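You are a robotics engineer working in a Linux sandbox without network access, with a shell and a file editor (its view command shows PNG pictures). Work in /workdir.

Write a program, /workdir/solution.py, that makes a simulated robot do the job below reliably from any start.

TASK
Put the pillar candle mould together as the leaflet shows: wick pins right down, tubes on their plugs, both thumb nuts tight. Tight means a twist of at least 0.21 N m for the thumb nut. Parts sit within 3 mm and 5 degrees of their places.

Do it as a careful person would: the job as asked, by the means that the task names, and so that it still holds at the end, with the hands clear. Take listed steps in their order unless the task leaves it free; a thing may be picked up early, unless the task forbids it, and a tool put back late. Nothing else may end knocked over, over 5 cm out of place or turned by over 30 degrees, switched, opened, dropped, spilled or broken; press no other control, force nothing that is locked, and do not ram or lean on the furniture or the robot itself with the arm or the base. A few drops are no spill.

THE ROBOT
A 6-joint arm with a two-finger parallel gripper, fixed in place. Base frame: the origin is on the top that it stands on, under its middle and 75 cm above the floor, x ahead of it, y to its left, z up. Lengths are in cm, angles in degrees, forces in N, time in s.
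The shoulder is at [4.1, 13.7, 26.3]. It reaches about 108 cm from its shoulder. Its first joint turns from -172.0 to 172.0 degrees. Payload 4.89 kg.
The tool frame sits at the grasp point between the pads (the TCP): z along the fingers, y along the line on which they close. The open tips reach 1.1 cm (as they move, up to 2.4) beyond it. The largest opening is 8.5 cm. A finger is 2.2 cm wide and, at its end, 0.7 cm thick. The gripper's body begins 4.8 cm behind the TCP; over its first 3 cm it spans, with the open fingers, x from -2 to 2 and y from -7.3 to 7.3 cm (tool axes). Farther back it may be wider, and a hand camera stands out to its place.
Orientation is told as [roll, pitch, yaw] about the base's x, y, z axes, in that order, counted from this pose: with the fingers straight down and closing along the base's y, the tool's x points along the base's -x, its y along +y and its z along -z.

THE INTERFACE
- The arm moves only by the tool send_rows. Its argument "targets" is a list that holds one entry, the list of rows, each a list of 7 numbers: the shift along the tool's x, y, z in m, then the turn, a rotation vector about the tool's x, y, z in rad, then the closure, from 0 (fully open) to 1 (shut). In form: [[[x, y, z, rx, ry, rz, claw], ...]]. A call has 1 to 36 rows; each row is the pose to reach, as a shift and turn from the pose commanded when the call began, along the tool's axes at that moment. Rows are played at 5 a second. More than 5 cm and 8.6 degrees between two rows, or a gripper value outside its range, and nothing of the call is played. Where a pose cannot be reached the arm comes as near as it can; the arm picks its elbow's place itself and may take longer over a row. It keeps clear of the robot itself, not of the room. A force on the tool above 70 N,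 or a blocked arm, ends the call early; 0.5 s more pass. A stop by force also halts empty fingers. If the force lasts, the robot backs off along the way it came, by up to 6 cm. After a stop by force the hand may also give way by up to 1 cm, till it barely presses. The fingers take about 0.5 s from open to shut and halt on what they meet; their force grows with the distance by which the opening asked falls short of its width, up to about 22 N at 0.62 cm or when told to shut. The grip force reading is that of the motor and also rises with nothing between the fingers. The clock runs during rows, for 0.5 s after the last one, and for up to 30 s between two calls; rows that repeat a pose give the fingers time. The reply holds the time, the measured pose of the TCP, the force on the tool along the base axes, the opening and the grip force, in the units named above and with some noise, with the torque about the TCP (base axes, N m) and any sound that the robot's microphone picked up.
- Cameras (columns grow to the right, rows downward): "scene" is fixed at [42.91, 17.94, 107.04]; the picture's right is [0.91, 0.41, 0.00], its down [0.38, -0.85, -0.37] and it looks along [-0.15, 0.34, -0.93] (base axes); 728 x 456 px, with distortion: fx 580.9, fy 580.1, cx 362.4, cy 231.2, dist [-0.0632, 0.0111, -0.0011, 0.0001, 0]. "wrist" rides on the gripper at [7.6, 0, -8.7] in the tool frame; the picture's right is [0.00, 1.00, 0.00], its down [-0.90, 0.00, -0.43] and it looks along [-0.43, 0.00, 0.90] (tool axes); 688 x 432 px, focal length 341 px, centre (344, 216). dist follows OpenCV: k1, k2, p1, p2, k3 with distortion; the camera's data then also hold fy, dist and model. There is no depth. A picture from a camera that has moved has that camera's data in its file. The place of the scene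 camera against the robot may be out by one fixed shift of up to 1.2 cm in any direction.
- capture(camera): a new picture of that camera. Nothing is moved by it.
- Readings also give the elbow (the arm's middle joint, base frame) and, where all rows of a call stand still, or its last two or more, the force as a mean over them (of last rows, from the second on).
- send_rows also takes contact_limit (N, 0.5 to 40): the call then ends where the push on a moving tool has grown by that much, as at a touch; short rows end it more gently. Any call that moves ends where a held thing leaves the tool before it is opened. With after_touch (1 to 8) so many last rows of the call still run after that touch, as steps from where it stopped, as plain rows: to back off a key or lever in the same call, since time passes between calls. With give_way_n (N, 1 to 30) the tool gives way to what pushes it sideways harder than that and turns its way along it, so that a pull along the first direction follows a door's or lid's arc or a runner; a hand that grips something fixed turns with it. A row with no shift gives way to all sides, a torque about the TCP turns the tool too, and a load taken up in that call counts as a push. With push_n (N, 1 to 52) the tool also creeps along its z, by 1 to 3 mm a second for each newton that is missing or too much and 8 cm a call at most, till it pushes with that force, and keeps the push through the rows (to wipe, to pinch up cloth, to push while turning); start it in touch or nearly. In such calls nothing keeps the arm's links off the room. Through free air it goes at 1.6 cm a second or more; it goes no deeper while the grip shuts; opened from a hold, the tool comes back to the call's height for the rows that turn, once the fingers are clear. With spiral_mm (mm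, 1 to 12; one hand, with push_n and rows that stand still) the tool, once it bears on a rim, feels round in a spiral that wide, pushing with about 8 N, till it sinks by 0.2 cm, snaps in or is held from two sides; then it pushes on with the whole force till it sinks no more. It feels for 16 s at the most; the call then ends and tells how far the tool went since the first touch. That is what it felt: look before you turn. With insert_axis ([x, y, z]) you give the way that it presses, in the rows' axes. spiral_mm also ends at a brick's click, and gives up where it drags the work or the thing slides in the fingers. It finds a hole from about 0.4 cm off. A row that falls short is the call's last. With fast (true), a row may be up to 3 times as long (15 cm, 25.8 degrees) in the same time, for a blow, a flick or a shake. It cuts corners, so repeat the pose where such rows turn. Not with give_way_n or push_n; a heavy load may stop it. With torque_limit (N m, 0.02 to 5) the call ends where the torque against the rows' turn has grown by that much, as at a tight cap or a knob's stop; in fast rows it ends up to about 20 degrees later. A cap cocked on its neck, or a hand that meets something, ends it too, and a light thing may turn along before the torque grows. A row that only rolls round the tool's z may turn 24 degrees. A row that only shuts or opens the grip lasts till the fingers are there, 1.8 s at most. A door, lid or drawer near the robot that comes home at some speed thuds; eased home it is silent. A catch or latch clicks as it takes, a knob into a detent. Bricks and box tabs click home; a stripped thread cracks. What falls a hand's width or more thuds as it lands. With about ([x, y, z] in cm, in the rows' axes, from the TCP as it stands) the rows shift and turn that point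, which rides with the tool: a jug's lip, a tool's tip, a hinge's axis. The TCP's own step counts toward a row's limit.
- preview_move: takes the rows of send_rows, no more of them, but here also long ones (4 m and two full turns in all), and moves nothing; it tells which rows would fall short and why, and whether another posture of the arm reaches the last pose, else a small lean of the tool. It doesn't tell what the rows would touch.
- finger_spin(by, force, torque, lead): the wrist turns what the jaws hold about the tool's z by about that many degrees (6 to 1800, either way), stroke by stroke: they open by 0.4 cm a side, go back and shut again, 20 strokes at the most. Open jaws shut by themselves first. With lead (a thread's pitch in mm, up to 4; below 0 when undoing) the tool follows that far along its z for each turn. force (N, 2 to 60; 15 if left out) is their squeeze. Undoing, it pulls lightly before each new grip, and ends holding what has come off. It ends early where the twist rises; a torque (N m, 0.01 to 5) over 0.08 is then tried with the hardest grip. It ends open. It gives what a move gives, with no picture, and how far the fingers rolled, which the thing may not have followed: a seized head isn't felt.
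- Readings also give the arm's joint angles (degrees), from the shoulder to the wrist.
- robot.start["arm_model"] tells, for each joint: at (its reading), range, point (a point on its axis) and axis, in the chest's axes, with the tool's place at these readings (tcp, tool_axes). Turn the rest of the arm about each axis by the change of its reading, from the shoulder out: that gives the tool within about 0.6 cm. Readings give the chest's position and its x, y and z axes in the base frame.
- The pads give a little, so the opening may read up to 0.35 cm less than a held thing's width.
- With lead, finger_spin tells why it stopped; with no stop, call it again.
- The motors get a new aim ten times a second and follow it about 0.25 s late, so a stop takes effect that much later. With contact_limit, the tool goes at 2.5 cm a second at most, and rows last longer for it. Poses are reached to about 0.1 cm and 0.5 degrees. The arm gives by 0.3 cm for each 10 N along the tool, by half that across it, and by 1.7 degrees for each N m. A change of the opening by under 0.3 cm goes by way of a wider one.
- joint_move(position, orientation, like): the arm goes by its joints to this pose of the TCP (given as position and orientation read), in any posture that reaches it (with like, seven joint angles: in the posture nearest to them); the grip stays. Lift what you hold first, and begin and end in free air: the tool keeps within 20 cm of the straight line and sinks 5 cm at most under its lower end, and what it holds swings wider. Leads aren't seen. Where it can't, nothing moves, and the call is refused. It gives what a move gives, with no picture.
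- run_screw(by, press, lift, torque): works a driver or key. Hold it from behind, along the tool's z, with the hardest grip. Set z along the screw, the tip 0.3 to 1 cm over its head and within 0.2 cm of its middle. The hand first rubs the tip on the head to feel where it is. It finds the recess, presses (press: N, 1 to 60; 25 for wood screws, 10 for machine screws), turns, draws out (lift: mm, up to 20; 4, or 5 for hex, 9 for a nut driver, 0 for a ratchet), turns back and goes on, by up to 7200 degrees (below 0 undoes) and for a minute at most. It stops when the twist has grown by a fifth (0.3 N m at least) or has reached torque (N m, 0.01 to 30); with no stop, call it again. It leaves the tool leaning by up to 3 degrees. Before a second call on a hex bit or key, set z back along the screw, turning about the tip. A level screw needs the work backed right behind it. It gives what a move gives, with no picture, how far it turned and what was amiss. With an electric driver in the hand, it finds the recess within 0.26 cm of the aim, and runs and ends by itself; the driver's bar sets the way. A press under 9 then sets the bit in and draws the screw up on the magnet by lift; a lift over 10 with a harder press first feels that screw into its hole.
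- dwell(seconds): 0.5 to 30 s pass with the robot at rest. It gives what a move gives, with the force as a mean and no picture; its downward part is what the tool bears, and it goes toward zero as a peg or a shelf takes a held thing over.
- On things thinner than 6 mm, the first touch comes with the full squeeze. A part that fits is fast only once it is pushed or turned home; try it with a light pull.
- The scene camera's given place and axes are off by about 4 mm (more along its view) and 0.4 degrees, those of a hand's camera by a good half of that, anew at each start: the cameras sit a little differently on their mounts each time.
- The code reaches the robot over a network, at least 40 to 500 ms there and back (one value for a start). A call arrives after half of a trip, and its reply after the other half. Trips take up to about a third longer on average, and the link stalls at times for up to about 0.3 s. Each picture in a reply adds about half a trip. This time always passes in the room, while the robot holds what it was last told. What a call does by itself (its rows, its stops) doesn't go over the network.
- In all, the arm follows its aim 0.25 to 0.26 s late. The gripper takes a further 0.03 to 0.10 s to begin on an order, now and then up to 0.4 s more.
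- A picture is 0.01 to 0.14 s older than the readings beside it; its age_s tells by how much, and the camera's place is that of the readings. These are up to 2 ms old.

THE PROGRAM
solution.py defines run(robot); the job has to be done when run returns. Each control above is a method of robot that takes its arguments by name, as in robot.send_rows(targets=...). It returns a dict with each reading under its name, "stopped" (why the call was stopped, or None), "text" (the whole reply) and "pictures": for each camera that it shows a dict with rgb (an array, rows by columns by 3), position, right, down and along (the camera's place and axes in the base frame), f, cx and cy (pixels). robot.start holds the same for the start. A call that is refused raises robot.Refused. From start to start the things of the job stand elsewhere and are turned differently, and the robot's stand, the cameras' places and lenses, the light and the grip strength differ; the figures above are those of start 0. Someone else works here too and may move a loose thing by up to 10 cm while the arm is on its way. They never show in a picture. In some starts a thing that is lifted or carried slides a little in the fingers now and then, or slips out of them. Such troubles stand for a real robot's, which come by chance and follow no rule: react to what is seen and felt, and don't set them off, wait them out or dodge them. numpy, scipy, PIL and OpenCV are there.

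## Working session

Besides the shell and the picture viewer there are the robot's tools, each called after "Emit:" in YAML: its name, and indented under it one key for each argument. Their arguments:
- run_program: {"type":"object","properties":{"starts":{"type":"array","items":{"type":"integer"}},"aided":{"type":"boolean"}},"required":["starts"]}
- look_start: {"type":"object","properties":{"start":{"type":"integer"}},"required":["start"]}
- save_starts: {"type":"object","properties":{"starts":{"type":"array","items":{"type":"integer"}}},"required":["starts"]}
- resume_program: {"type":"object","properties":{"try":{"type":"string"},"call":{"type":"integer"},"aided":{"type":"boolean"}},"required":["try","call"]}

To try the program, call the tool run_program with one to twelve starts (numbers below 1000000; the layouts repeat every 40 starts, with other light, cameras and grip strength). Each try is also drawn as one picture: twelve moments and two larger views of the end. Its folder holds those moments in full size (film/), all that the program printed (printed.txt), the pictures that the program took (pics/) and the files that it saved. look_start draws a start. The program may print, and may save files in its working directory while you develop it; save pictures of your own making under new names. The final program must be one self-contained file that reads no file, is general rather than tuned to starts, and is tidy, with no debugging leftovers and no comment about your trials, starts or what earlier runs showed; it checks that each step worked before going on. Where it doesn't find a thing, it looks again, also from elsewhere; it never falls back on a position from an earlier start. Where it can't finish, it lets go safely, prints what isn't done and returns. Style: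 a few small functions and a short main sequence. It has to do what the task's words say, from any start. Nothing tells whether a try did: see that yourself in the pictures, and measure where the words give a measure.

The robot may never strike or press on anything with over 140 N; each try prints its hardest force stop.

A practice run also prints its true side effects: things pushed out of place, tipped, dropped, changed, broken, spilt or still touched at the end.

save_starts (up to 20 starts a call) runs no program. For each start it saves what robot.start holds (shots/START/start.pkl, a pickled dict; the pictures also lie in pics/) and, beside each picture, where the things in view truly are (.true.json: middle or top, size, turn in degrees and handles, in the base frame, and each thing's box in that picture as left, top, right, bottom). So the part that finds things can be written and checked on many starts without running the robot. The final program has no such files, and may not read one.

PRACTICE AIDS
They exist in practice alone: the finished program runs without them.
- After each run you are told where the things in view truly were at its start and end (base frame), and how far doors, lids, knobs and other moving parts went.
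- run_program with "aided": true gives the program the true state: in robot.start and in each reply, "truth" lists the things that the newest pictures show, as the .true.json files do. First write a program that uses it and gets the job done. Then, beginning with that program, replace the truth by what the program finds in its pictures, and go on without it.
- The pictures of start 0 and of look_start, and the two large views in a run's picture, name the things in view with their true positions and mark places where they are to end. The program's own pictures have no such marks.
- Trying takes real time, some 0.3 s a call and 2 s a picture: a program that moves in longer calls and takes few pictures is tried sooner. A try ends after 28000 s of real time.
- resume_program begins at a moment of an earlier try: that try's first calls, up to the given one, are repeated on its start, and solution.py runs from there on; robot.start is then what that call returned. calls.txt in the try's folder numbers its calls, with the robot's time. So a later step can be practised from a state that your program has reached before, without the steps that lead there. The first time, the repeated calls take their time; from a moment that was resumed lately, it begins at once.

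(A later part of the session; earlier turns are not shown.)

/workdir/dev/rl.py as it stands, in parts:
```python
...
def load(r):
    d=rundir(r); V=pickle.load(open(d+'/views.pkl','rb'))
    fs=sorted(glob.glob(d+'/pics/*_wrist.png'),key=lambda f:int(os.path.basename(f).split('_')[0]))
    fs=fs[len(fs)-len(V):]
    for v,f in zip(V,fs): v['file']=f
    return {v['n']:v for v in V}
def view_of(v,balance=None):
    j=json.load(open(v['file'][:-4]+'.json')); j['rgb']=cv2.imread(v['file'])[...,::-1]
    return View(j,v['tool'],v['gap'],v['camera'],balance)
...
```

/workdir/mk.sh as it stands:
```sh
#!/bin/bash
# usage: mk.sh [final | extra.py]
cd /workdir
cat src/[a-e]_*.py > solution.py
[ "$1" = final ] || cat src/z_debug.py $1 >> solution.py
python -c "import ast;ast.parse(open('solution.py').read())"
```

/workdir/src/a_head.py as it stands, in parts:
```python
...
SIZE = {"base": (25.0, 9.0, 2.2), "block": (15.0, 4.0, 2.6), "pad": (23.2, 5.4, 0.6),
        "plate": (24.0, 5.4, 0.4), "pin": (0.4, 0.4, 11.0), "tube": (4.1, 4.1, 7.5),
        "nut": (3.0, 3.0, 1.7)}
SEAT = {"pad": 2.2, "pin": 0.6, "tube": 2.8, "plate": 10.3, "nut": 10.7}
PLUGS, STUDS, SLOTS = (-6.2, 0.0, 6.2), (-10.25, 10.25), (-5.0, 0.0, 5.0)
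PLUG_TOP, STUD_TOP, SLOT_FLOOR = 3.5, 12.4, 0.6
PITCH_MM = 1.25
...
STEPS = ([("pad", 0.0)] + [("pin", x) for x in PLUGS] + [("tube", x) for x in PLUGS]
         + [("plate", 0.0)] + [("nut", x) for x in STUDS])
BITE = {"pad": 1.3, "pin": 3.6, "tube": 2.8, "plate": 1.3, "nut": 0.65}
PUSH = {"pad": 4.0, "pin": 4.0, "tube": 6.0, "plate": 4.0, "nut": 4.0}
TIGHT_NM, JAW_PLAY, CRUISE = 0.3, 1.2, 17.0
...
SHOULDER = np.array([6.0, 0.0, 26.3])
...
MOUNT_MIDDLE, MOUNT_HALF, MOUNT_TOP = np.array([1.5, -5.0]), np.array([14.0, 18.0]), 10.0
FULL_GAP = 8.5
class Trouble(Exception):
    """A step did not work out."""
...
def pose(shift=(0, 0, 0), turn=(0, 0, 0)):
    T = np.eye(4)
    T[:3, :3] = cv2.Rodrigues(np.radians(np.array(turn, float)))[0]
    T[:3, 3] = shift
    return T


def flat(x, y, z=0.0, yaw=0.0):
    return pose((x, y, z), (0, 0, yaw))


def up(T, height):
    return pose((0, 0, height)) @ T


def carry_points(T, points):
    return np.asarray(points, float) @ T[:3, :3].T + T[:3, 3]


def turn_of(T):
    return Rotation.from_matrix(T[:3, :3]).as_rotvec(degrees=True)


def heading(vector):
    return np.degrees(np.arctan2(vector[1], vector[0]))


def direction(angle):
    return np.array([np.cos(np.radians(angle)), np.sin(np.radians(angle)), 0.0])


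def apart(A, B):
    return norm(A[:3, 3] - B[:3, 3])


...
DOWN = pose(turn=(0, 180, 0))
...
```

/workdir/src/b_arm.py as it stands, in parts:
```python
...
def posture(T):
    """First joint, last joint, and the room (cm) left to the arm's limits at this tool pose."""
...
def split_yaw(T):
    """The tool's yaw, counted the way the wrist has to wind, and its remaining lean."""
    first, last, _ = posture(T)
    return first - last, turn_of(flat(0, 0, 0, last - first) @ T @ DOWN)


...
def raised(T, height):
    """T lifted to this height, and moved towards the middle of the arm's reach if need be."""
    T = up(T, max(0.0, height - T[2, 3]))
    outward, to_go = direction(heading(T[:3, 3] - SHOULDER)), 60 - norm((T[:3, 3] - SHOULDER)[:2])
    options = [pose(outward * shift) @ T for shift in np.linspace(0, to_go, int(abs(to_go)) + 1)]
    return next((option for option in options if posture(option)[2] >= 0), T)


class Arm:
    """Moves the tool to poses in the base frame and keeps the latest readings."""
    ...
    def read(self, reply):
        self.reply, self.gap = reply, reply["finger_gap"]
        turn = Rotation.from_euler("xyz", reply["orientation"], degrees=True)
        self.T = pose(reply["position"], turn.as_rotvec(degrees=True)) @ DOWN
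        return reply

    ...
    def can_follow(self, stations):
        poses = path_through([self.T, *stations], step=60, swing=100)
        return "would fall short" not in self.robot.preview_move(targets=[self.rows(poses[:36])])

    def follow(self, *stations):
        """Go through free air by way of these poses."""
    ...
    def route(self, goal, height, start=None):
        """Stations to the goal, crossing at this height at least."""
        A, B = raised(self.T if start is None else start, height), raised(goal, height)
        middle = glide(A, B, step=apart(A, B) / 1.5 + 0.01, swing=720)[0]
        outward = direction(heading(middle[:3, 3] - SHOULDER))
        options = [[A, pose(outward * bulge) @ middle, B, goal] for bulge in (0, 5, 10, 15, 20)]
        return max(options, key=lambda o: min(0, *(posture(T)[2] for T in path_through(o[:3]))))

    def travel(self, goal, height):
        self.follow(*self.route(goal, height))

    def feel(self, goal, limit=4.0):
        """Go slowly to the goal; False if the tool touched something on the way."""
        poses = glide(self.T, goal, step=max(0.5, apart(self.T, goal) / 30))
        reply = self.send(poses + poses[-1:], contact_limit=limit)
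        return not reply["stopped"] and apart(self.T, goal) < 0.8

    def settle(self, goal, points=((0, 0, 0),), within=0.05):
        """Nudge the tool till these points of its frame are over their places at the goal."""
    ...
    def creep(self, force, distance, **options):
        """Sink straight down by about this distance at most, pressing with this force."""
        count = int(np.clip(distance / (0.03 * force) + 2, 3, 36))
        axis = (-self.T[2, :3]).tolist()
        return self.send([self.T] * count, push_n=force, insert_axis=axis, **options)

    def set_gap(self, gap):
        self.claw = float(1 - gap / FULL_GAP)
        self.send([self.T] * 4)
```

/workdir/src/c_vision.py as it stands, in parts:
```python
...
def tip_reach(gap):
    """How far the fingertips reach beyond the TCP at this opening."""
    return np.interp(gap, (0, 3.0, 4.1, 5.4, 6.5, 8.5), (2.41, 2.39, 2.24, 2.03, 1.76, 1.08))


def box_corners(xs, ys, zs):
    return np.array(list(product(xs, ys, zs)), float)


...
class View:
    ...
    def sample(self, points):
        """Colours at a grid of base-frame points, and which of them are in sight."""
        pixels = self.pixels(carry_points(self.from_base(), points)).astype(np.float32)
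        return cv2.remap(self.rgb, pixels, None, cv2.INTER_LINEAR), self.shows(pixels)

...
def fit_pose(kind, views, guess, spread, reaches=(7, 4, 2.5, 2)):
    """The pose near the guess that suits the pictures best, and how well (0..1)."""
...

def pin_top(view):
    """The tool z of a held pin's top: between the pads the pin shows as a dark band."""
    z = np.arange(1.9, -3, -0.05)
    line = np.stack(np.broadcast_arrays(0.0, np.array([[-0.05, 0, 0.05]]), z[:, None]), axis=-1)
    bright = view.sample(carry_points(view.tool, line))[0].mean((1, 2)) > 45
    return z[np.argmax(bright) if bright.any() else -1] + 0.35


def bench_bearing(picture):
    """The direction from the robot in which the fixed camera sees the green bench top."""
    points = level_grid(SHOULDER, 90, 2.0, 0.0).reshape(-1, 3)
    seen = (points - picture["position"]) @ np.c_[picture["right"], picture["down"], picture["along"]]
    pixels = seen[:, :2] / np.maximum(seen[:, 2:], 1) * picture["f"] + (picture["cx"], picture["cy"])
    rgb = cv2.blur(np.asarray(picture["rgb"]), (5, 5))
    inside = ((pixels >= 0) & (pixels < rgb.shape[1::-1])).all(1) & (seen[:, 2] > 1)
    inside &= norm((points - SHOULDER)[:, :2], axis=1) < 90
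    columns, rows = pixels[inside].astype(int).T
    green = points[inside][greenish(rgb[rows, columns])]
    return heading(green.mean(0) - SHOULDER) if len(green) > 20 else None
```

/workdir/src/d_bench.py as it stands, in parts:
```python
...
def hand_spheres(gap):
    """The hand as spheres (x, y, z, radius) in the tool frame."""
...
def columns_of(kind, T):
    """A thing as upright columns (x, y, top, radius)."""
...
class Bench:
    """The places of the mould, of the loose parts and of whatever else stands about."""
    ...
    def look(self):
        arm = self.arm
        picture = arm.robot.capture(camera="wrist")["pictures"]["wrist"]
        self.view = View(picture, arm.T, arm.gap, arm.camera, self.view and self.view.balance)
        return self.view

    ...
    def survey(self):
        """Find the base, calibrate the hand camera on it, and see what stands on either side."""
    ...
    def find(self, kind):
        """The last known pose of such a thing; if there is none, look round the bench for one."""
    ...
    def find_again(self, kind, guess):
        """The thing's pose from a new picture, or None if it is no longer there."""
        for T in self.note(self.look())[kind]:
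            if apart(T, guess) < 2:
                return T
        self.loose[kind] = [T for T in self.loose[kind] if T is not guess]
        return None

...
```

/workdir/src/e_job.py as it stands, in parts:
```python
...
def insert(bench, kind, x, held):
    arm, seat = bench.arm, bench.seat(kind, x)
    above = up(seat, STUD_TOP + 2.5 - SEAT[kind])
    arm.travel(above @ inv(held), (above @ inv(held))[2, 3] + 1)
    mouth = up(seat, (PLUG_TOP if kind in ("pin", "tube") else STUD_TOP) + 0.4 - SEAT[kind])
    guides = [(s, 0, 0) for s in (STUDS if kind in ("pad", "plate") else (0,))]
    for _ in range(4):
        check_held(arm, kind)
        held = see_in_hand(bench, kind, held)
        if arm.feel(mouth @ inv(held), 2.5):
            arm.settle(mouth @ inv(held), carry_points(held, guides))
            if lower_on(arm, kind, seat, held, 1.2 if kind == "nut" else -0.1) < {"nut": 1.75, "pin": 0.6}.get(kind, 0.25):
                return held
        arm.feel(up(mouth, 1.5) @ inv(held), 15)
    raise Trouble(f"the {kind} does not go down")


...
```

Emit:
run_program:
  starts: [6,12]
  aided: true

```text
start 6: the program ran to its end; ended at 173 s after 69 calls; force stops 0; side effects: pm seal is still touched; picture: runs/012_start6/film.png
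truly, at the start (base frame, cm): red sealing pad middle [28.1, -28.8, 1.9], turned 1.0 degrees; blue pouring plate middle [39.7, -13.7, 1.5], turned 177.0 degrees; wick pin middle [28.6, -87.5, 6.1], turned -75.0 degrees; mould tube middle [21.1, -71.5, 3.8], turned -124.0 degrees; wick pin middle [33.5, -86.2, 6.1], turned -75.0 degrees; mould tube middle [29.5, -68.5, 3.8], turned 36.0 degrees; wick pin middle [38.3, -84.8, 6.1], turned -75.0 degrees; mould tube middle [36.3, -76.9, 3.8], turned 10.0 degrees; thumb nut middle [41.2, -40.5, 0.9], turned -21.0 degrees; thumb nut middle [40.1, -62.7, 0.9], turned -7.0 degrees; mould base middle [27.8, -49.6, 6.2], turned -90.0 degrees
truly, at the end (base frame, cm): red sealing pad middle [27.6, -49.5, 14.7], turned -90.0 degrees; blue pouring plate middle [39.7, -13.7, 1.4], turned 177.0 degrees; wick pin middle [28.6, -87.5, 6.1], turned -75.0 degrees; mould tube middle [21.1, -71.5, 3.8], turned -124.0 degrees; wick pin middle [33.5, -86.2, 6.1], turned -75.0 degrees; mould tube middle [29.5, -68.5, 3.8], turned 36.0 degrees; wick pin middle [38.3, -84.8, 6.1], turned -75.0 degrees; mould tube middle [36.3, -76.9, 3.8], turned 10.0 degrees; thumb nut middle [41.2, -40.5, 0.9], turned -21.0 degrees; thumb nut middle [40.1, -62.7, 0.9], turned -7.0 degrees; mould base middle [27.8, -49.6, 6.2], turned -90.0 degrees; leaflet middle [56.2, -49.8, 13.3], turned -91.0 degrees; plate rest middle [28.0, -24.1, 0.6], turned -89.0 degrees; pin block middle [33.6, -86.1, 1.3], turned -75.0 degrees
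   try: _G.get('_dev', _run)(spy)
         ~~~~~~~~~~~~~~~~~~~~^^^^^
  File "solution.py", line 825, in run
    fit_part(bench, kind, x)
    ~~~~~~~~^^^^^^^^^^^^^^^^
  File "solution.py", line 813, in fit_part
    held = insert(bench, kind, x, pick(bench, kind))
  File "solution.py", line 797, in insert
    raise Trouble(f"the {kind} does not go down")
<run_path>.Trouble: the pad does not go down

start 12: the program ran to its end; ended at 184 s after 72 calls; force stops 0; side effects: pm seal is still touched; picture: runs/012_start12/film.png
truly, at the start (base frame, cm): red sealing pad middle [5.7, 34.5, 1.9], turned 139.0 degrees; blue pouring plate middle [-13.0, 25.2, 0.7], turned -1.0 degrees; wick pin middle [39.0, 80.8, 6.1], turned 31.0 degrees; mould tube middle [47.1, 52.4, 3.8], turned -48.0 degrees; wick pin middle [36.4, 85.1, 6.1], turned 31.0 degrees; mould tube middle [34.9, 74.6, 3.8], turned 77.0 degrees; wick pin middle [33.9, 89.4, 6.1], turned 31.0 degrees; mould tube middle [35.4, 62.6, 3.8], turned 22.0 degrees; thumb nut middle [12.6, 58.2, 0.9], turned -152.0 degrees; thumb nut middle [18.3, 66.1, 0.9], turned -1.0 degrees; leaflet middle [-2.5, 72.3, 13.3], turned 44.0 degrees; mould base middle [19.0, 51.2, 6.2], turned 45.0 degrees; plate rest middle [2.6, 31.0, 0.6], turned 49.0 degrees
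truly, at the end (base frame, cm): red sealing pad middle [18.9, 51.3, 14.7], turned 45.0 degrees; blue pouring plate middle [-13.0, 25.2, 0.7], turned -1.0 degrees; wick pin middle [39.0, 80.8, 6.1], turned 31.0 degrees; mould tube middle [47.1, 52.4, 3.8], turned -48.0 degrees; wick pin middle [36.4, 85.1, 6.1], turned 31.0 degrees; mould tube middle [34.9, 74.6, 3.8], turned 77.0 degrees; wick pin middle [33.9, 89.4, 6.1], turned 31.0 degrees; mould tube middle [35.4, 62.6, 3.8], turned 22.0 degrees; thumb nut middle [12.6, 58.2, 0.9], turned -152.0 degrees; thumb nut middle [18.3, 66.1, 0.9], turned -1.0 degrees; mould base middle [19.0, 51.2, 6.2], turned 45.0 degrees; leaflet middle [-2.5, 72.3, 13.3], turned 44.0 degrees; plate rest middle [2.7, 31.2, 0.6], turned 48.0 degrees; pin block middle [36.3, 85.2, 1.3], turned 31.0 degrees; ivory pillar candle middle [16.1, 96.4, 3.4], turned 45.0 degrees
   try: _G.get('_dev', _run)(spy)
         ~~~~~~~~~~~~~~~~~~~~^^^^^
  File "solution.py", line 825, in run
    fit_part(bench, kind, x)
    ~~~~~~~~^^^^^^^^^^^^^^^^
  File "solution.py", line 813, in fit_part
    held = insert(bench, kind, x, pick(bench, kind))
  File "solution.py", line 797, in insert
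    raise Trouble(f"the {kind} does not go down")
<run_path>.Trouble: the pad does not go down
```

```bash
cd /workdir && grep "^\*" runs/012_start6/log.txt | head -8; python - <<'E'
p='/workdir/src/e_job.py'; s=open(p).read()
s=s.replace('{"nut": 1.75, "pin": 0.6}.get(kind, 0.25)','{"nut": 1.75, "pin": 0.6, "pad": 0.9}.get(kind, 0.25)')
open(p,'w').write(s)
E
./mk.sh
```

```text
* calib [0.05 0.09 0.24][0.27 0.06 0.22] base(27.79 -49.59 0.00 y-90.2 t0.0) m0.98
* picked pad [-1.94  0.   -1.51][0.   0.31 0.  ] #29
* inhand pad [-1.99  0.   -1.54][0.   0.03 0.  ] #31
* left 9.02
* inhand pad [-1.99  0.   -1.62][ 0.   -0.23  0.  ] #42
* left 8.41
* inhand pad [-1.98  0.   -1.6 ][0.   0.15 0.  ] #48
* left 8.57
```

Emit:
run_program:
  starts: [6,12]
  aided: true

```text
start 6: the program ran to its end; ended at 250 s after 132 calls; force stops 0; side effects: none; picture: runs/013_start6/film.png
truly, at the start (base frame, cm): red sealing pad middle [28.1, -28.8, 1.9], turned 1.0 degrees; blue pouring plate middle [39.7, -13.7, 1.5], turned 177.0 degrees; wick pin middle [28.6, -87.5, 6.1], turned -75.0 degrees; mould tube middle [21.1, -71.5, 3.8], turned -124.0 degrees; wick pin middle [33.5, -86.2, 6.1], turned -75.0 degrees; mould tube middle [29.5, -68.5, 3.8], turned 36.0 degrees; wick pin middle [38.3, -84.8, 6.1], turned -75.0 degrees; mould tube middle [36.3, -76.9, 3.8], turned 10.0 degrees; thumb nut middle [41.2, -40.5, 0.9], turned -21.0 degrees; thumb nut middle [40.1, -62.7, 0.9], turned -7.0 degrees; mould base middle [27.8, -49.6, 6.2], turned -90.0 degrees
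truly, at the end (base frame, cm): red sealing pad middle [27.8, -49.6, 2.9], turned -90.0 degrees; mould tube middle [21.2, -71.5, 3.8], turned -134.0 degrees; wick pin middle [27.8, -49.9, 6.1], turned -35.0 degrees; mould tube middle [27.8, -43.4, 6.6], turned 50.0 degrees; wick pin middle [27.7, -55.9, 6.1], turned -75.0 degrees; mould tube middle [36.3, -76.9, 3.8], turned 10.0 degrees; thumb nut middle [41.2, -40.5, 0.9], turned -21.0 degrees; thumb nut middle [40.1, -62.7, 0.9], turned -7.0 degrees; pin block middle [33.5, -86.0, 1.3], turned -75.0 degrees; mould base middle [27.8, -49.6, 6.2], turned -90.0 degrees; leaflet middle [56.2, -49.8, 13.3], turned -91.0 degrees; ivory pillar candle middle [59.8, -86.1, 3.4], turned -90.0 degrees; ivory pillar candle middle [61.8, -79.6, 3.4], turned -90.0 degrees
!! TROUBLE in pick the arm did not get there (stopped in row 4: the held thing left the tool; the commanded pose is now the measured one)
^^^
  File "solution.py", line 746, in pick
    arm.follow(*way_out(kind, part, arm.T))
    ~~~~~~~~~~^^^^^^^^^^^^^^^^^^^^^^^^^^^^^
  File "solution.py", line 181, in follow
    raise Trouble(f"the arm did not get there ({reply['stopped'] or 'out of reach'})")
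<run_path>.Trouble: the arm did not get there (stopped in row 4: the held thing left the tool; the commanded pose is now the measured one)

start 12: the program ran to its end; ended at 163 s after 81 calls; force stops 0; side effects: none; picture: runs/013_start12/film.png
truly, at the start (base frame, cm): red sealing pad middle [5.7, 34.5, 1.9], turned 139.0 degrees; blue pouring plate middle [-13.0, 25.2, 0.7], turned -1.0 degrees; wick pin middle [39.0, 80.8, 6.1], turned 31.0 degrees; mould tube middle [47.1, 52.4, 3.8], turned -48.0 degrees; wick pin middle [36.4, 85.1, 6.1], turned 31.0 degrees; mould tube middle [34.9, 74.6, 3.8], turned 77.0 degrees; wick pin middle [33.9, 89.4, 6.1], turned 31.0 degrees; mould tube middle [35.4, 62.6, 3.8], turned 22.0 degrees; thumb nut middle [12.6, 58.2, 0.9], turned -152.0 degrees; thumb nut middle [18.3, 66.1, 0.9], turned -1.0 degrees; leaflet middle [-2.5, 72.3, 13.3], turned 44.0 degrees; mould base middle [19.0, 51.2, 6.2], turned 45.0 degrees; plate rest middle [2.6, 31.0, 0.6], turned 49.0 degrees
truly, at the end (base frame, cm): red sealing pad middle [19.0, 51.2, 2.9], turned 45.0 degrees; blue pouring plate middle [-13.0, 25.2, 0.7], turned -1.0 degrees; wick pin middle [14.5, 46.7, 6.1], turned -15.0 degrees; mould tube middle [47.1, 52.4, 3.8], turned -48.0 degrees; wick pin middle [19.0, 51.0, 6.1], turned -15.0 degrees; mould tube middle [34.9, 74.6, 3.8], turned 77.0 degrees; wick pin middle [33.9, 89.4, 6.1], turned 31.0 degrees; mould tube middle [35.4, 62.6, 3.8], turned 22.0 degrees; thumb nut middle [12.6, 58.2, 0.9], turned -152.0 degrees; thumb nut middle [18.3, 66.1, 0.9], turned -1.0 degrees; mould base middle [19.0, 51.2, 6.2], turned 45.0 degrees; leaflet middle [-2.5, 72.3, 13.3], turned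 44.0 degrees; plate rest middle [2.7, 31.1, 0.6], turned 49.0 degrees; pin block middle [36.3, 85.2, 1.3], turned 31.0 degrees
!! TROUBLE in choose_grasp the pin is out of reach
lution.py", line 726, in pick
    arm.follow(*approach(arm, choose_grasp(bench, kind, guess @ inset)))
                              ~~~~~~~~~~~~^^^^^^^^^^^^^^^^^^^^^^^^^^^^
  File "solution.py", line 860, in w
    try: r = f(*a, **k)
             ~^^^^^^^^^
  File "solution.py", line 708, in choose_grasp
    raise Trouble(f"the {kind} is out of reach")
<run_path>.Trouble: the pin is out of reach
```

```bash
cd /workdir; grep "^\*\|^!!" runs/013_start6/log.txt | cut -c1-150; grep "^\*\|^!!" runs/013_start12/log.txt | cut -c1-150
```

```text
* calib [0.05 0.09 0.24][0.27 0.07 0.22] base(27.79 -49.60 0.00 y-90.2 t0.0) m0.98
* picked pad [ 1.99  0.   -1.43][ 0.   -0.11  0.  ] #25
* inhand pad [ 2.05  0.   -1.48][ 0.   -0.37  0.  ] #27
* left 0.56
* picked pin [ 0.1   0.   -9.84][ 0.  -0.1  0. ] #46
* inhand pin [ 0.1   0.   -9.84][ 0.  -0.1  0. ] #48
* left -0.01
* picked pin [ 0.08  0.   -9.9 ][ 0.  -0.1  0. ] #69
* inhand pin [ 0.08  0.   -9.9 ][ 0.  -0.1  0. ] #71
* left -0.06
* picked pin [ 0.02  0.   -9.77][0.  0.1 0. ] #92
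* inhand pin [  0.02   0.   -10.1 ][0.  0.1 0. ] #94
* left -0.31
* picked tube [-0.04  0.   -6.92][0.  0.4 0. ] #111
* inhand tube [-0.06  0.   -6.91][0.   0.39 0.  ] #113
* left 0.04
!! TROUBLE in pick the arm did not get there (stopped in row 4: the held thing left the tool; the commanded pose is now the measured one)
!! CRASH Traceback (most recent call last):
* calib [-0.07  0.05  0.03][-0.23  0.31  0.18] base(18.97 51.18 -0.00 y44.9 t0.0) m0.98
* picked pad [-0.03  0.   -1.43][0.   0.13 0.  ] #24
* inhand pad [-0.    0.   -1.45][ 0.   -0.02  0.  ] #26
* left 0.57
* picked pin [-0.02  0.   -9.75][ 0. -0.  0.] #52
* inhand pin [ -0.02   0.   -10.4 ][ 0. -0.  0.] #54
* left -0.65
* picked pin [-0.02  0.   -9.83][ 0. -0.  0.] #70
* inhand pin [ -0.02   0.   -10.2 ][ 0. -0.  0.] #72
* left -0.38
!! TROUBLE in choose_grasp the pin is out of reach
!! CRASH Traceback (most recent call last):
```

```bash
cd /workdir && cat > lg <<'E'
#!/bin/bash
# lg RUN from to [width]
sed -n "/#$2 /,/#$3 /p" /workdir/runs/$1/log.txt | sed 's/<fit_part//; s/<insert//; s/; the commanded pose is now the measured one//' | grep -v "can_follow.*every row\|taken" | cut -c1-${4:-190}
E
chmod +x lg; ./lg 012_start6 30 41; ./lg 012_start12 26 36;  ./lg 013_start6 126 133 | head -20; ./lg 013_start12 79 82 | head
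```

```text
  #30 follow<travel 61.1 [27.75, -51.51, 16.39] [-0.2, -0.3, -90.2] F [0.0, 0.5, -0.5] Tq [-0.03, 0.03, 0.03] gap 5.4 mF[0.23, -0.13, -0.83]
    TRUE pad [27.8, -49.5, 15.4] y -91.0 t 0 [14.7, 16.1]
   handfit [-1.99 -0.04 -1.54][ 0.08  0.03 -0.9 ] m0.96
* inhand pad [-1.99  0.   -1.54][0.   0.03 0.  ] #31
  #32 feel 63.2 [27.84, -51.72, 14.49] [-0.2, -0.4, -90.2] F [0.7, -0.3, -1.1] Tq [-0.06, 0.02, -0.01] gap 5.4
    TRUE pad [27.9, -49.8, 13.5] y -91.0 t 0 [12.8, 14.3]
  #33 settle 64.2 [27.81, -51.64, 14.29] [0.3, 0.1, -90.2] F [1.0, -0.5, -1.2] Tq [-0.02, 0.0, -0.01] gap 5.4
    TRUE pad [27.8, -49.7, 13.4] y -91.0 t 0 [12.7, 14.1]
  #34 settle 65.2 [27.71, -51.53, 14.27] [0.3, 0.1, -90.2] F [-0.5, 0.0, -1.1] Tq [-0.02, 0.0, -0.01] gap 5.4
    TRUE pad [27.7, -49.6, 13.3] y -91.0 t 0 [12.6, 14.0]
  #35 settle 66.2 [27.8, -51.66, 14.3] [0.3, 0.1, -90.2] F [0.1, 0.4, -0.3] Tq [-0.02, 0.04, -0.02] gap 5.4
  #36 settle 67.2 [27.8, -51.55, 14.29] [0.3, 0.1, -90.2] F [-0.4, -0.4, -1.5] Tq [-0.04, 0.01, -0.01] gap 5.4
    TRUE pad [27.9, -49.6, 13.4] y -91.0 t 0 [12.7, 14.1]
  #37 creep<lower_on 75.0 [27.82, -51.54, 13.49] [0.3, 0.8, -90.3] F [1.1, 0.9, 1.7] Tq [0.43, 0.02, -0.02] gap 5.4 mF[0.17, -0.66, 2.14]
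    TRUE pad [27.9, -49.6, 12.6] y -91.0 t 2 [11.5, 13.8]
  #38 creep<lower_on 82.8 [27.82, -51.55, 13.24] [0.3, 1.1, -90.3] F [0.7, 1.5, 2.0] Tq [0.46, 0.03, -0.05] gap 5.4 mF[0.35, -0.26, 2.57]
    TRUE pad [27.9, -49.6, 12.4] y -91.0 t 4 [11.0, 13.8]
  #39 creep<lower_on 90.6 [27.77, -51.62, 12.81] [0.3, -0.3, -90.1] F [-1.0, 0.4, 2.7] Tq [-0.3, -0.01, 0.04] gap 5.4 mF[0.13, -0.12, 2.52]
    TRUE pad [27.8, -49.7, 12.0] y -91.0 t 3 [10.7, 13.2]
  #40 creep<lower_on 98.3 [27.77, -51.61, 12.77] [0.3, -0.4, -90.2] F [-0.9, -2.6, 3.0] Tq [-0.34, 0.01, 0.07] gap 5.4 mF[-0.66, 0.06, 2.94]
    TRUE pad [27.8, -49.7, 11.9] y -91.0 t 3 [10.7, 13.1]
* left 9.02
  #41 feel 100.8 [27.84, -51.51, 15.61] [-0.2, 0.8, -90.3] F [0.0, 0.4, -1.4] Tq [-0.03, -0.03, 0.03] gap 5.4
  #26 feel 57.0 [21.55, 53.74, 14.36] [0.1, -0.3, 45.1] F [-0.3, 0.4, -0.6] Tq [0.07, -0.03, 0.02] gap 5.39
    TRUE pad [19.1, 51.3, 13.4] y 45.0 t 0 [12.7, 14.1]
  #27 settle 58.0 [21.55, 53.74, 14.33] [0.0, 0.2, 44.6] F [0.6, -0.5, -0.3] Tq [0.05, -0.06, 0.01] gap 5.39
    TRUE pad [19.0, 51.3, 13.4] y 44.0 t 0 [12.7, 14.1]
  #28 settle 59.0 [21.43, 53.7, 14.49] [-0.1, 0.2, 44.6] F [0.0, -1.0, -1.6] Tq [0.08, 0.0, 0.0] gap 5.39
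    TRUE pad [18.9, 51.2, 13.5] y 44.0 t 0 [12.8, 14.2]
  #29 settle 60.0 [21.5, 53.64, 14.35] [0.1, -0.4, 45.1] F [0.1, 0.7, -1.0] Tq [0.0, -0.03, 0.0] gap 5.39
    TRUE pad [19.0, 51.2, 13.3] y 45.0 t 0 [12.6, 14.1]
  #30 settle 61.0 [21.56, 53.74, 14.38] [0.0, 0.0, 45.1] F [0.0, 0.8, 0.1] Tq [0.01, -0.02, -0.05] gap 5.39
    TRUE pad [19.1, 51.2, 13.4] y 45.0 t 0 [12.7, 14.1]
  #31 settle 61.9 [21.45, 53.76, 14.34] [0.0, 0.0, 44.6] F [-0.2, 0.3, -1.5] Tq [0.05, -0.03, -0.03] gap 5.39
    TRUE pad [18.9, 51.3, 13.3] y 44.0 t 0 [12.7, 14.0]
  #32 settle 62.9 [21.5, 53.66, 14.41] [0.0, -0.1, 45.1] F [-0.6, 0.7, -0.6] Tq [0.03, 0.0, -0.01] gap 5.39
    TRUE pad [19.0, 51.2, 13.4] y 45.0 t 0 [12.8, 14.1]
  #33 settle 63.9 [21.54, 53.74, 14.37] [0.0, -0.1, 45.1] F [-0.3, 0.1, -1.5] Tq [0.01, 0.0, -0.01] gap 5.39
  #34 creep<lower_on 71.7 [21.54, 53.72, 12.28] [0.0, 0.0, 45.1] F [0.3, 0.3, -1.0] Tq [0.01, -0.01, 0.04] gap 5.39 mF[-0.39, -0.45, 1.31]
    TRUE pad [19.0, 51.2, 11.3] y 45.0 t 0 [10.6, 12.0]
  #35 creep<lower_on 79.5 [21.51, 53.75, 7.38] [0.0, -0.1, 45.1] F [0.3, -0.4, -1.0] Tq [0.03, -0.02, 0.0] gap 5.39 mF[-0.2, -0.05, -0.93]
    TRUE pad [19.0, 51.3, 6.4] y 45.0 t 0 [5.7, 7.1]
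  #36 creep<lower_on 86.4 [21.48, 53.77, 4.22] [0.0, -0.1, 45.1] F [-0.8, -1.4, 3.6] Tq [0.0, -0.01, 0.01] gap 5.39 mF[-0.18, -0.39, 0.44]
   grasp tube (21.06 -71.48 0.00 y-0.0 t0.0) in part (0.00 0.00 6.94 y-90.0 t0.0) room 9.3 clear 6.05
  #127 follow<pick 241.6 [20.92, -71.43, 10.61] [-0.3, 0.0, -89.8] F [0.1, -0.2, -0.1] Tq [-0.01, 0.0, -0.01] gap 5.31 mF[-0.23, -0.26, -0.5]
  #128 feel<pick 244.2 [21.3, -71.51, 7.14] [0.2, 0.0, -89.8] F [0.5, 0.7, -0.3] Tq [-0.02, -0.01, -0.02] gap 5.31
  #129 settle<pick 245.1 [21.14, -71.41, 6.92] [0.2, -0.1, -89.8] F [-0.2, -0.2, 0.2] Tq [0.02, 0.01, -0.01] gap 5.31
  #130 settle<pick 246.2 [21.06, -71.5, 6.92] [0.2, 0.0, -89.8] F [0.0, 0.4, -0.1] Tq [0.02, 0.01, 0.01] gap 5.31
  #131 set_gap<pick 247.8 [21.06, -71.5, 6.94] [0.2, 0.0, -89.8] F [0.0, 0.0, 0.9] Tq [0.02, 0.01, -0.02] gap 4.13 mF[-0.11, 0.0, 0.19]
    TRUE tube [21.0, -71.5, 3.8] y -124.0 t 0 [0.0, 7.5]
  #132 follow<pick 249.8 [21.03, -71.53, 10.02] [0.2, -0.1, -89.8] F [0.4, 0.2, 0.6] Tq [-0.04, 0.01, 0.0] gap 0.01 mF[0.02, 0.0, 0.26] stopped in row 4: the held thing left the tool
    TRUE tube [21.2, -71.5, 3.8] y -134.0 t 0 [0.0, 7.5]
!! TROUBLE in pick the arm did not get there (stopped in row 4: the held thing left the tool)
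!! CRASH Traceback (most recent call last):
  File "solution.py", line 886, in run
    try: _G.get('_dev', _run)(spy)
         ~~~~~~~~~~~~~~~~~~~~^^^^^
  File "solution.py", line 825, in run
    fit_part(bench, kind, x)
    ~~~~~~~~^^^^^^^^^^^^^^^^
  File "solution.py", line 813, in fit_part
    held = insert(bench, kind, x, pick(bench, kind))
                                  ~~~~^^^^^^^^^^^^^
  #79 follow<release 161.0 [18.99, 51.09, 20.02] [-0.1, 0.3, 45.1] F [0.0, 0.1, 0.0] Tq [-0.03, -0.03, 0.01] gap 1.61 mF[-0.24, -0.1, 0.23]
  #81 set_gap<pick 163.1 [18.99, 51.09, 20.01] [-0.1, 0.3, 45.1] F [0.3, -0.7, 0.0] Tq [-0.02, 0.0, 0.0] gap 8.53 mF[0.03, 0.01, 0.03]
!! TROUBLE in choose_grasp the pin is out of reach
!! CRASH Traceback (most recent call last):
  File "solution.py", line 886, in run
    try: _G.get('_dev', _run)(spy)
         ~~~~~~~~~~~~~~~~~~~~^^^^^
  File "solution.py", line 825, in run
    fit_part(bench, kind, x)
    ~~~~~~~~^^^^^^^^^^^^^^^^
```

```bash
cd /workdir && python dev/rl.py 013_start12 4 3 294,220,394,400 54 72; python - <<'E'
exec(open('dev/rl.py').read().split("if __name__")[0])
for r,ns in (('013_start12',(54,72)),('013_start6',(94,))):
  V=load(r)
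  for n in ns:
    v=view_of(V[n]); z=np.arange(2,-2.4,-0.15)
    pts=np.stack(np.broadcast_arrays(0*z[:,None],np.array([-0.05,0,0.05])[None],z[:,None]),-1)
    rgb,_=v.sample(carry_points(v.tool,pts)); print(n,' '.join(f"{a:.1f}:{b:.0f}" for a,b in zip(z,rgb.mean((1,2)))))
E
```

```text
54 2.0:15 1.9:15 1.7:15 1.6:15 1.4:16 1.3:16 1.1:17 1.0:18 0.8:17 0.7:17 0.5:16 0.4:17 0.2:18 0.1:19 -0.1:19 -0.2:20 -0.4:21 -0.5:21 -0.7:20 -0.8:21 -1.0:41 -1.1:64 -1.3:91 -1.4:114 -1.6:103 -1.7:112 -1.9:102 -2.0:120 -2.2:118 -2.3:120
72 2.0:13 1.9:12 1.7:13 1.6:13 1.4:14 1.3:15 1.1:16 1.0:16 0.8:16 0.7:16 0.5:16 0.4:15 0.2:15 0.1:16 -0.1:17 -0.2:18 -0.4:20 -0.5:22 -0.7:22 -0.8:21 -1.0:38 -1.1:46 -1.3:121 -1.4:121 -1.6:120 -1.7:119 -1.9:118 -2.0:119 -2.2:122 -2.3:122
94 2.0:25 1.9:19 1.7:18 1.6:17 1.4:18 1.3:18 1.1:18 1.0:18 0.8:18 0.7:17 0.5:17 0.4:18 0.2:17 0.1:18 -0.1:16 -0.2:16 -0.4:15 -0.5:13 -0.7:12 -0.8:12 -1.0:13 -1.1:14 -1.3:60 -1.4:111 -1.6:106 -1.7:97 -1.9:72 -2.0:61 -2.2:72 -2.3:86
```

View /workdir/v.png

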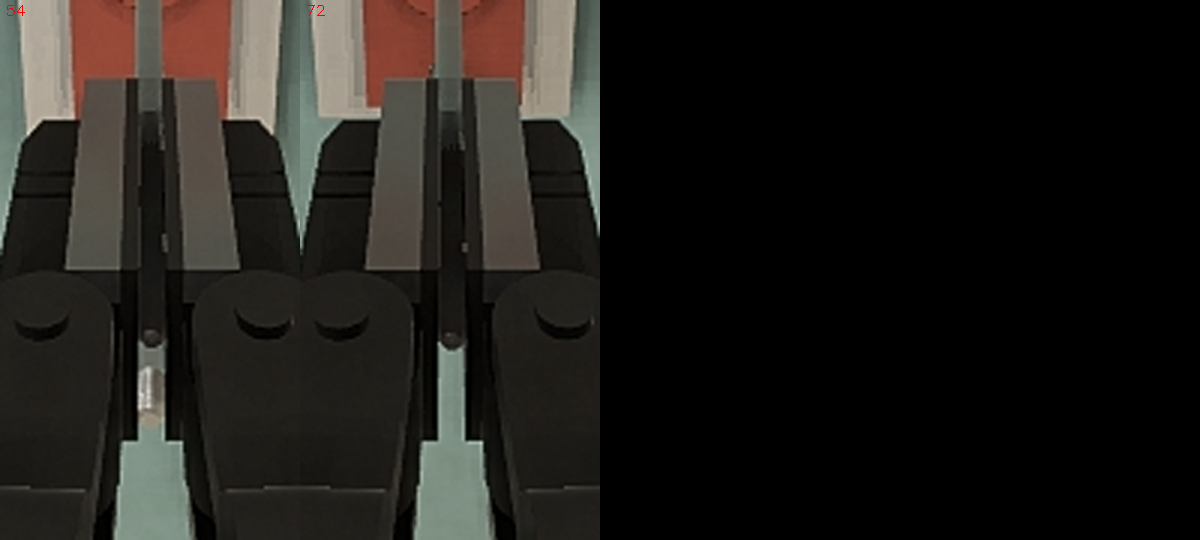

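```bash
cd /workdir && cat > src/e_job.py <<'E'
# ---------------------------------------------------------------- picking up

def grips(kind):
    """Ways to hold a part, each with its drawback: the tool's pose in the part's frame."""
    _, width, height = SIZE[kind]
    if kind in ("pad", "plate"):
        ways = product((0, 180), (0, -2, 2, -3.5, 3.5, -5, 5), (0, 0.25, -0.25), range(-35, 36, 7))
    else:
        ways = product(range(0, 360, 15), [0], [0], [0] if kind == "nut" else range(-21, 22, 7))
    for yaw, shift, aside, lean in ways:
        yield ((shift / 3) ** 2 + abs(lean) / 7 + abs(aside),
               flat(shift, aside, height - BITE[kind] / 2, yaw) @ pose(turn=(0, lean, 0)) @ DOWN
               @ pose((0, 0, BITE[kind] / 2 - tip_reach(width))))


def off_the_bench(grasp, width):
    """The grasp drawn back till the fingertips miss the bench, both open and shut."""
    tips = [box_corners((-1.1, 1.1), (-gap / 2 - 0.7, gap / 2 + 0.7), (tip_reach(gap),))
            for gap in (width, width + JAW_PLAY)]
    return grasp @ pose((0, 0, min(0, carry_points(grasp, np.vstack(tips))[:, 2].min() - 0.05)))


def way_out(kind, part, grasp):
    """Stations that lift a part, first drawing it from under the robot's mounting plate."""
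    columns, shift = columns_of(kind, part), np.zeros(3)
    outward = direction(heading(part[:3, 3] - SHOULDER))
    while ((abs(columns[:, :2] + shift[:2] - MOUNT_MIDDLE) - MOUNT_HALF).max(1) < columns[:, 3] + 2).any():
        shift += outward
    return [up(grasp, 2.5), pose(shift) @ up(grasp, 3)]


def choose_grasp(bench, kind, part):
    arm, width = bench.arm, SIZE[kind][1]
    clearance, spheres = bench.clearance(skip=part), hand_spheres(width + JAW_PLAY)
    wanted = np.clip(spheres[:, 3] * 1.3, 0.4, 3.0)
    here, there, options = split_yaw(arm.T)[0], split_yaw(up(bench.base @ DOWN, 15))[0], []
    for cost, grip in grips(kind):
        grasp = off_the_bench(part @ grip, width)
        yaw, room = split_yaw(grasp)[0], min(posture(grasp)[2], posture(up(grasp, 5))[2])
        if room > -2:
            cost += (abs(yaw - here) + abs(yaw - there)) / 180 + 4 * max(0, 0.5 - room)
            options.append((cost + 8 * max(0, 1 - (clearance(grasp, spheres) / wanted).min()) ** 2, grasp))
    for _, grasp in sorted(options, key=lambda option: option[0])[:40]:
        if arm.can_follow([*approach(arm, grasp), up(grasp, 3), grasp, *way_out(kind, part, grasp)]):
            return grasp
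    raise Trouble(f"the {kind} is out of reach")


def approach(arm, grasp):
    """Stations to the place above a grasp from which the part is looked at."""
    hover = raised(grasp, grasp[2, 3] + 7.5)
    if apart(arm.T, hover) < 3 and norm(turn_of(inv(arm.T) @ hover)) < 20:
        return [hover]
    return arm.route(hover, CRUISE)


def pick(bench, kind):
    """Take hold of a part and lift it; returns its pose in the tool frame."""
    arm, source, width = bench.arm, "block" if kind == "pin" else kind, SIZE[kind][1]
    arm.claw = 0.0
    for _ in range(6):
        guess = bench.find(source)
        inset = flat(bench.slots[0], 0, SLOT_FLOOR) if kind == "pin" else np.eye(4)
        arm.follow(*approach(arm, choose_grasp(bench, kind, guess @ inset)))
        seen = bench.find_again(source, guess)
        if seen is not None:
            break
    else:
        raise Trouble(f"the {kind} was never where it had been seen")
    part = seen @ inset
    grasp = choose_grasp(bench, kind, part)
    arm.claw = float(1 - (width + JAW_PLAY) / FULL_GAP)
    arm.follow(*approach(arm, grasp), up(grasp, BITE[kind] + 1))
    if not arm.feel(up(grasp, 0.15)):
        raise Trouble(f"the fingers met something on the way to the {kind}")
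    arm.settle(grasp, within=0.09)
    arm.set_gap(0)
    check_held(arm, kind)
    held = inv(arm.T) @ part
    arm.follow(*way_out(kind, part, arm.T))
    check_held(arm, kind)
    if kind == "pin":
        bench.slots.pop(0)
    else:
        bench.loose[kind] = [T for T in bench.loose[kind] if T is not seen]
    return square_in_hand(held)


def square_in_hand(held):
    """The part as the jaws centre it, its x turned to point away from the camera."""
    across = DOWN @ held
    lean = heading((across[2, 2], across[0, 2]))
    return DOWN @ pose((across[0, 3], 0, across[2, 3]), (0, lean, 0))


def check_held(arm, kind):
    if abs(arm.gap - SIZE[kind][1]) > 0.25:
        raise Trouble(f"the {kind} is not in the fingers")


# ---------------------------------------------------------------- fitting

def see_in_hand(bench, kind, held):
    view = bench.look()
    if kind == "pin":
        slid = pin_slide(view, held)
        return held @ flat(0, 0, -slid * (abs(slid) > 0.8))
    T, match = fit_pose(kind, [view], view.tool @ held, (0.4, 0.08, 0.4, 1, 3, 1), (14, 8, 4, 2.5, 2))
    return inv(view.tool) @ T if match > 0.5 else held


def lower_on(arm, kind, seat, held, depth):
    """Creep down till the part is this near its seat or sticks; returns what is left to go."""
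    while True:
        left = (arm.T @ held)[2, 3] - seat[2, 3]
        arm.creep(PUSH[kind], left - depth)
        now = (arm.T @ held)[2, 3] - seat[2, 3]
        if now < depth + 0.06 or left - now < 0.08 or arm.reply["wrist_force"][2] > PUSH[kind] - 0.3:
            return now


def insert(bench, kind, x, held):
    arm, seat = bench.arm, bench.seat(kind, x)
    above = up(seat, STUD_TOP + 2.5 - SEAT[kind])
    arm.travel(above @ inv(held), (above @ inv(held))[2, 3] + 1)
    left = (PLUG_TOP if kind in ("pin", "tube") else STUD_TOP) - SEAT[kind]
    guides = [(s, 0, 0) for s in (STUDS if kind in ("pad", "plate") else (0,))]
    for attempt in range(12):
        check_held(arm, kind)
        held = see_in_hand(bench, kind, held)
        shift = PLAY[kind] * np.sqrt(attempt / 2) * direction(137.5 * attempt)
        mouth = pose(shift) @ up(seat, left + 0.4) @ inv(held)
        if arm.feel(mouth, 2.5):
            arm.settle(mouth, carry_points(held, guides))
        left = lower_on(arm, kind, seat, held, {"nut": 1.0, "pad": 0.6}.get(kind, -0.1))
        if left < {"nut": 1.75, "pin": 0.9, "pad": 0.9}.get(kind, 0.25):
            return held
        arm.feel(up(arm.T, 0.5), 15)
    raise Trouble(f"the {kind} does not go down")


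def tighten(arm):
    for _ in range(5):
        reply = arm.read(arm.robot.finger_spin(by=1800, force=15, torque=TIGHT_NM, lead=PITCH_MM))
        if reply["stopped"]:
            return


def release(arm, kind):
    arm.set_gap(SIZE[kind][1] + JAW_PLAY)
    arm.follow(raised(arm.T, 20))


def fit_part(bench, kind, x):
    for _ in range(4):
        try:
            held = pick(bench, kind)
            break
        except Trouble:
            release(bench.arm, kind)
    held = insert(bench, kind, x, held)
    if kind == "nut":
        raise Trouble("stop")
        tighten(bench.arm)
    release(bench.arm, kind)
    bench.look()
    bench.fitted.append((kind, x))


def run(robot):
    bench = Bench(Arm(robot))
    bench.survey()
    for kind, x in STEPS:
        fit_part(bench, kind, x)
E
python - <<'E'
p='/workdir/src/c_vision.py'; s=open(p).read()
old=s[s.index('def pin_top'):s.index('def bench_bearing')]
s=s.replace(old,'''def pin_slide(view, held):
    """How far a held pin has slid down: between the pads it shows as a dark band."""
    along = np.arange(0.5 - BITE["pin"], 1.5, 0.05)
    line = np.stack(np.broadcast_arrays(0.0, [[-0.05, 0, 0.05]], along[:, None] + SIZE["pin"][2]), -1)
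    bright = view.sample(carry_points(view.tool @ held, line))[0].mean((1, 2)) > 60
    return 0.2 - along[np.argmax(bright)] if bright.any() else 0.0


''')
open(p,'w').write(s)
p='/workdir/src/a_head.py'; s=open(p).read()
s=s.replace('BITE = {"pad": 1.3, "pin": 3.6, "tube": 2.8, "plate": 1.3, "nut": 0.65}','BITE = {"pad": 1.2, "pin": 3.6, "tube": 2.8, "plate": 1.0, "nut": 1.3}\nPLAY = {"pad": 0.07, "pin": 0.25, "tube": 0.12, "plate": 0.07, "nut": 0.07}')
s=s.replace('PUSH = {"pad": 4.0, "pin": 4.0, "tube": 6.0, "plate": 4.0, "nut": 4.0}','PUSH = {"pad": 2.5, "pin": 4.0, "tube": 6.0, "plate": 2.5, "nut": 4.0}')
open(p,'w').write(s)
E
./mk.sh
```

```text
(no output)
```

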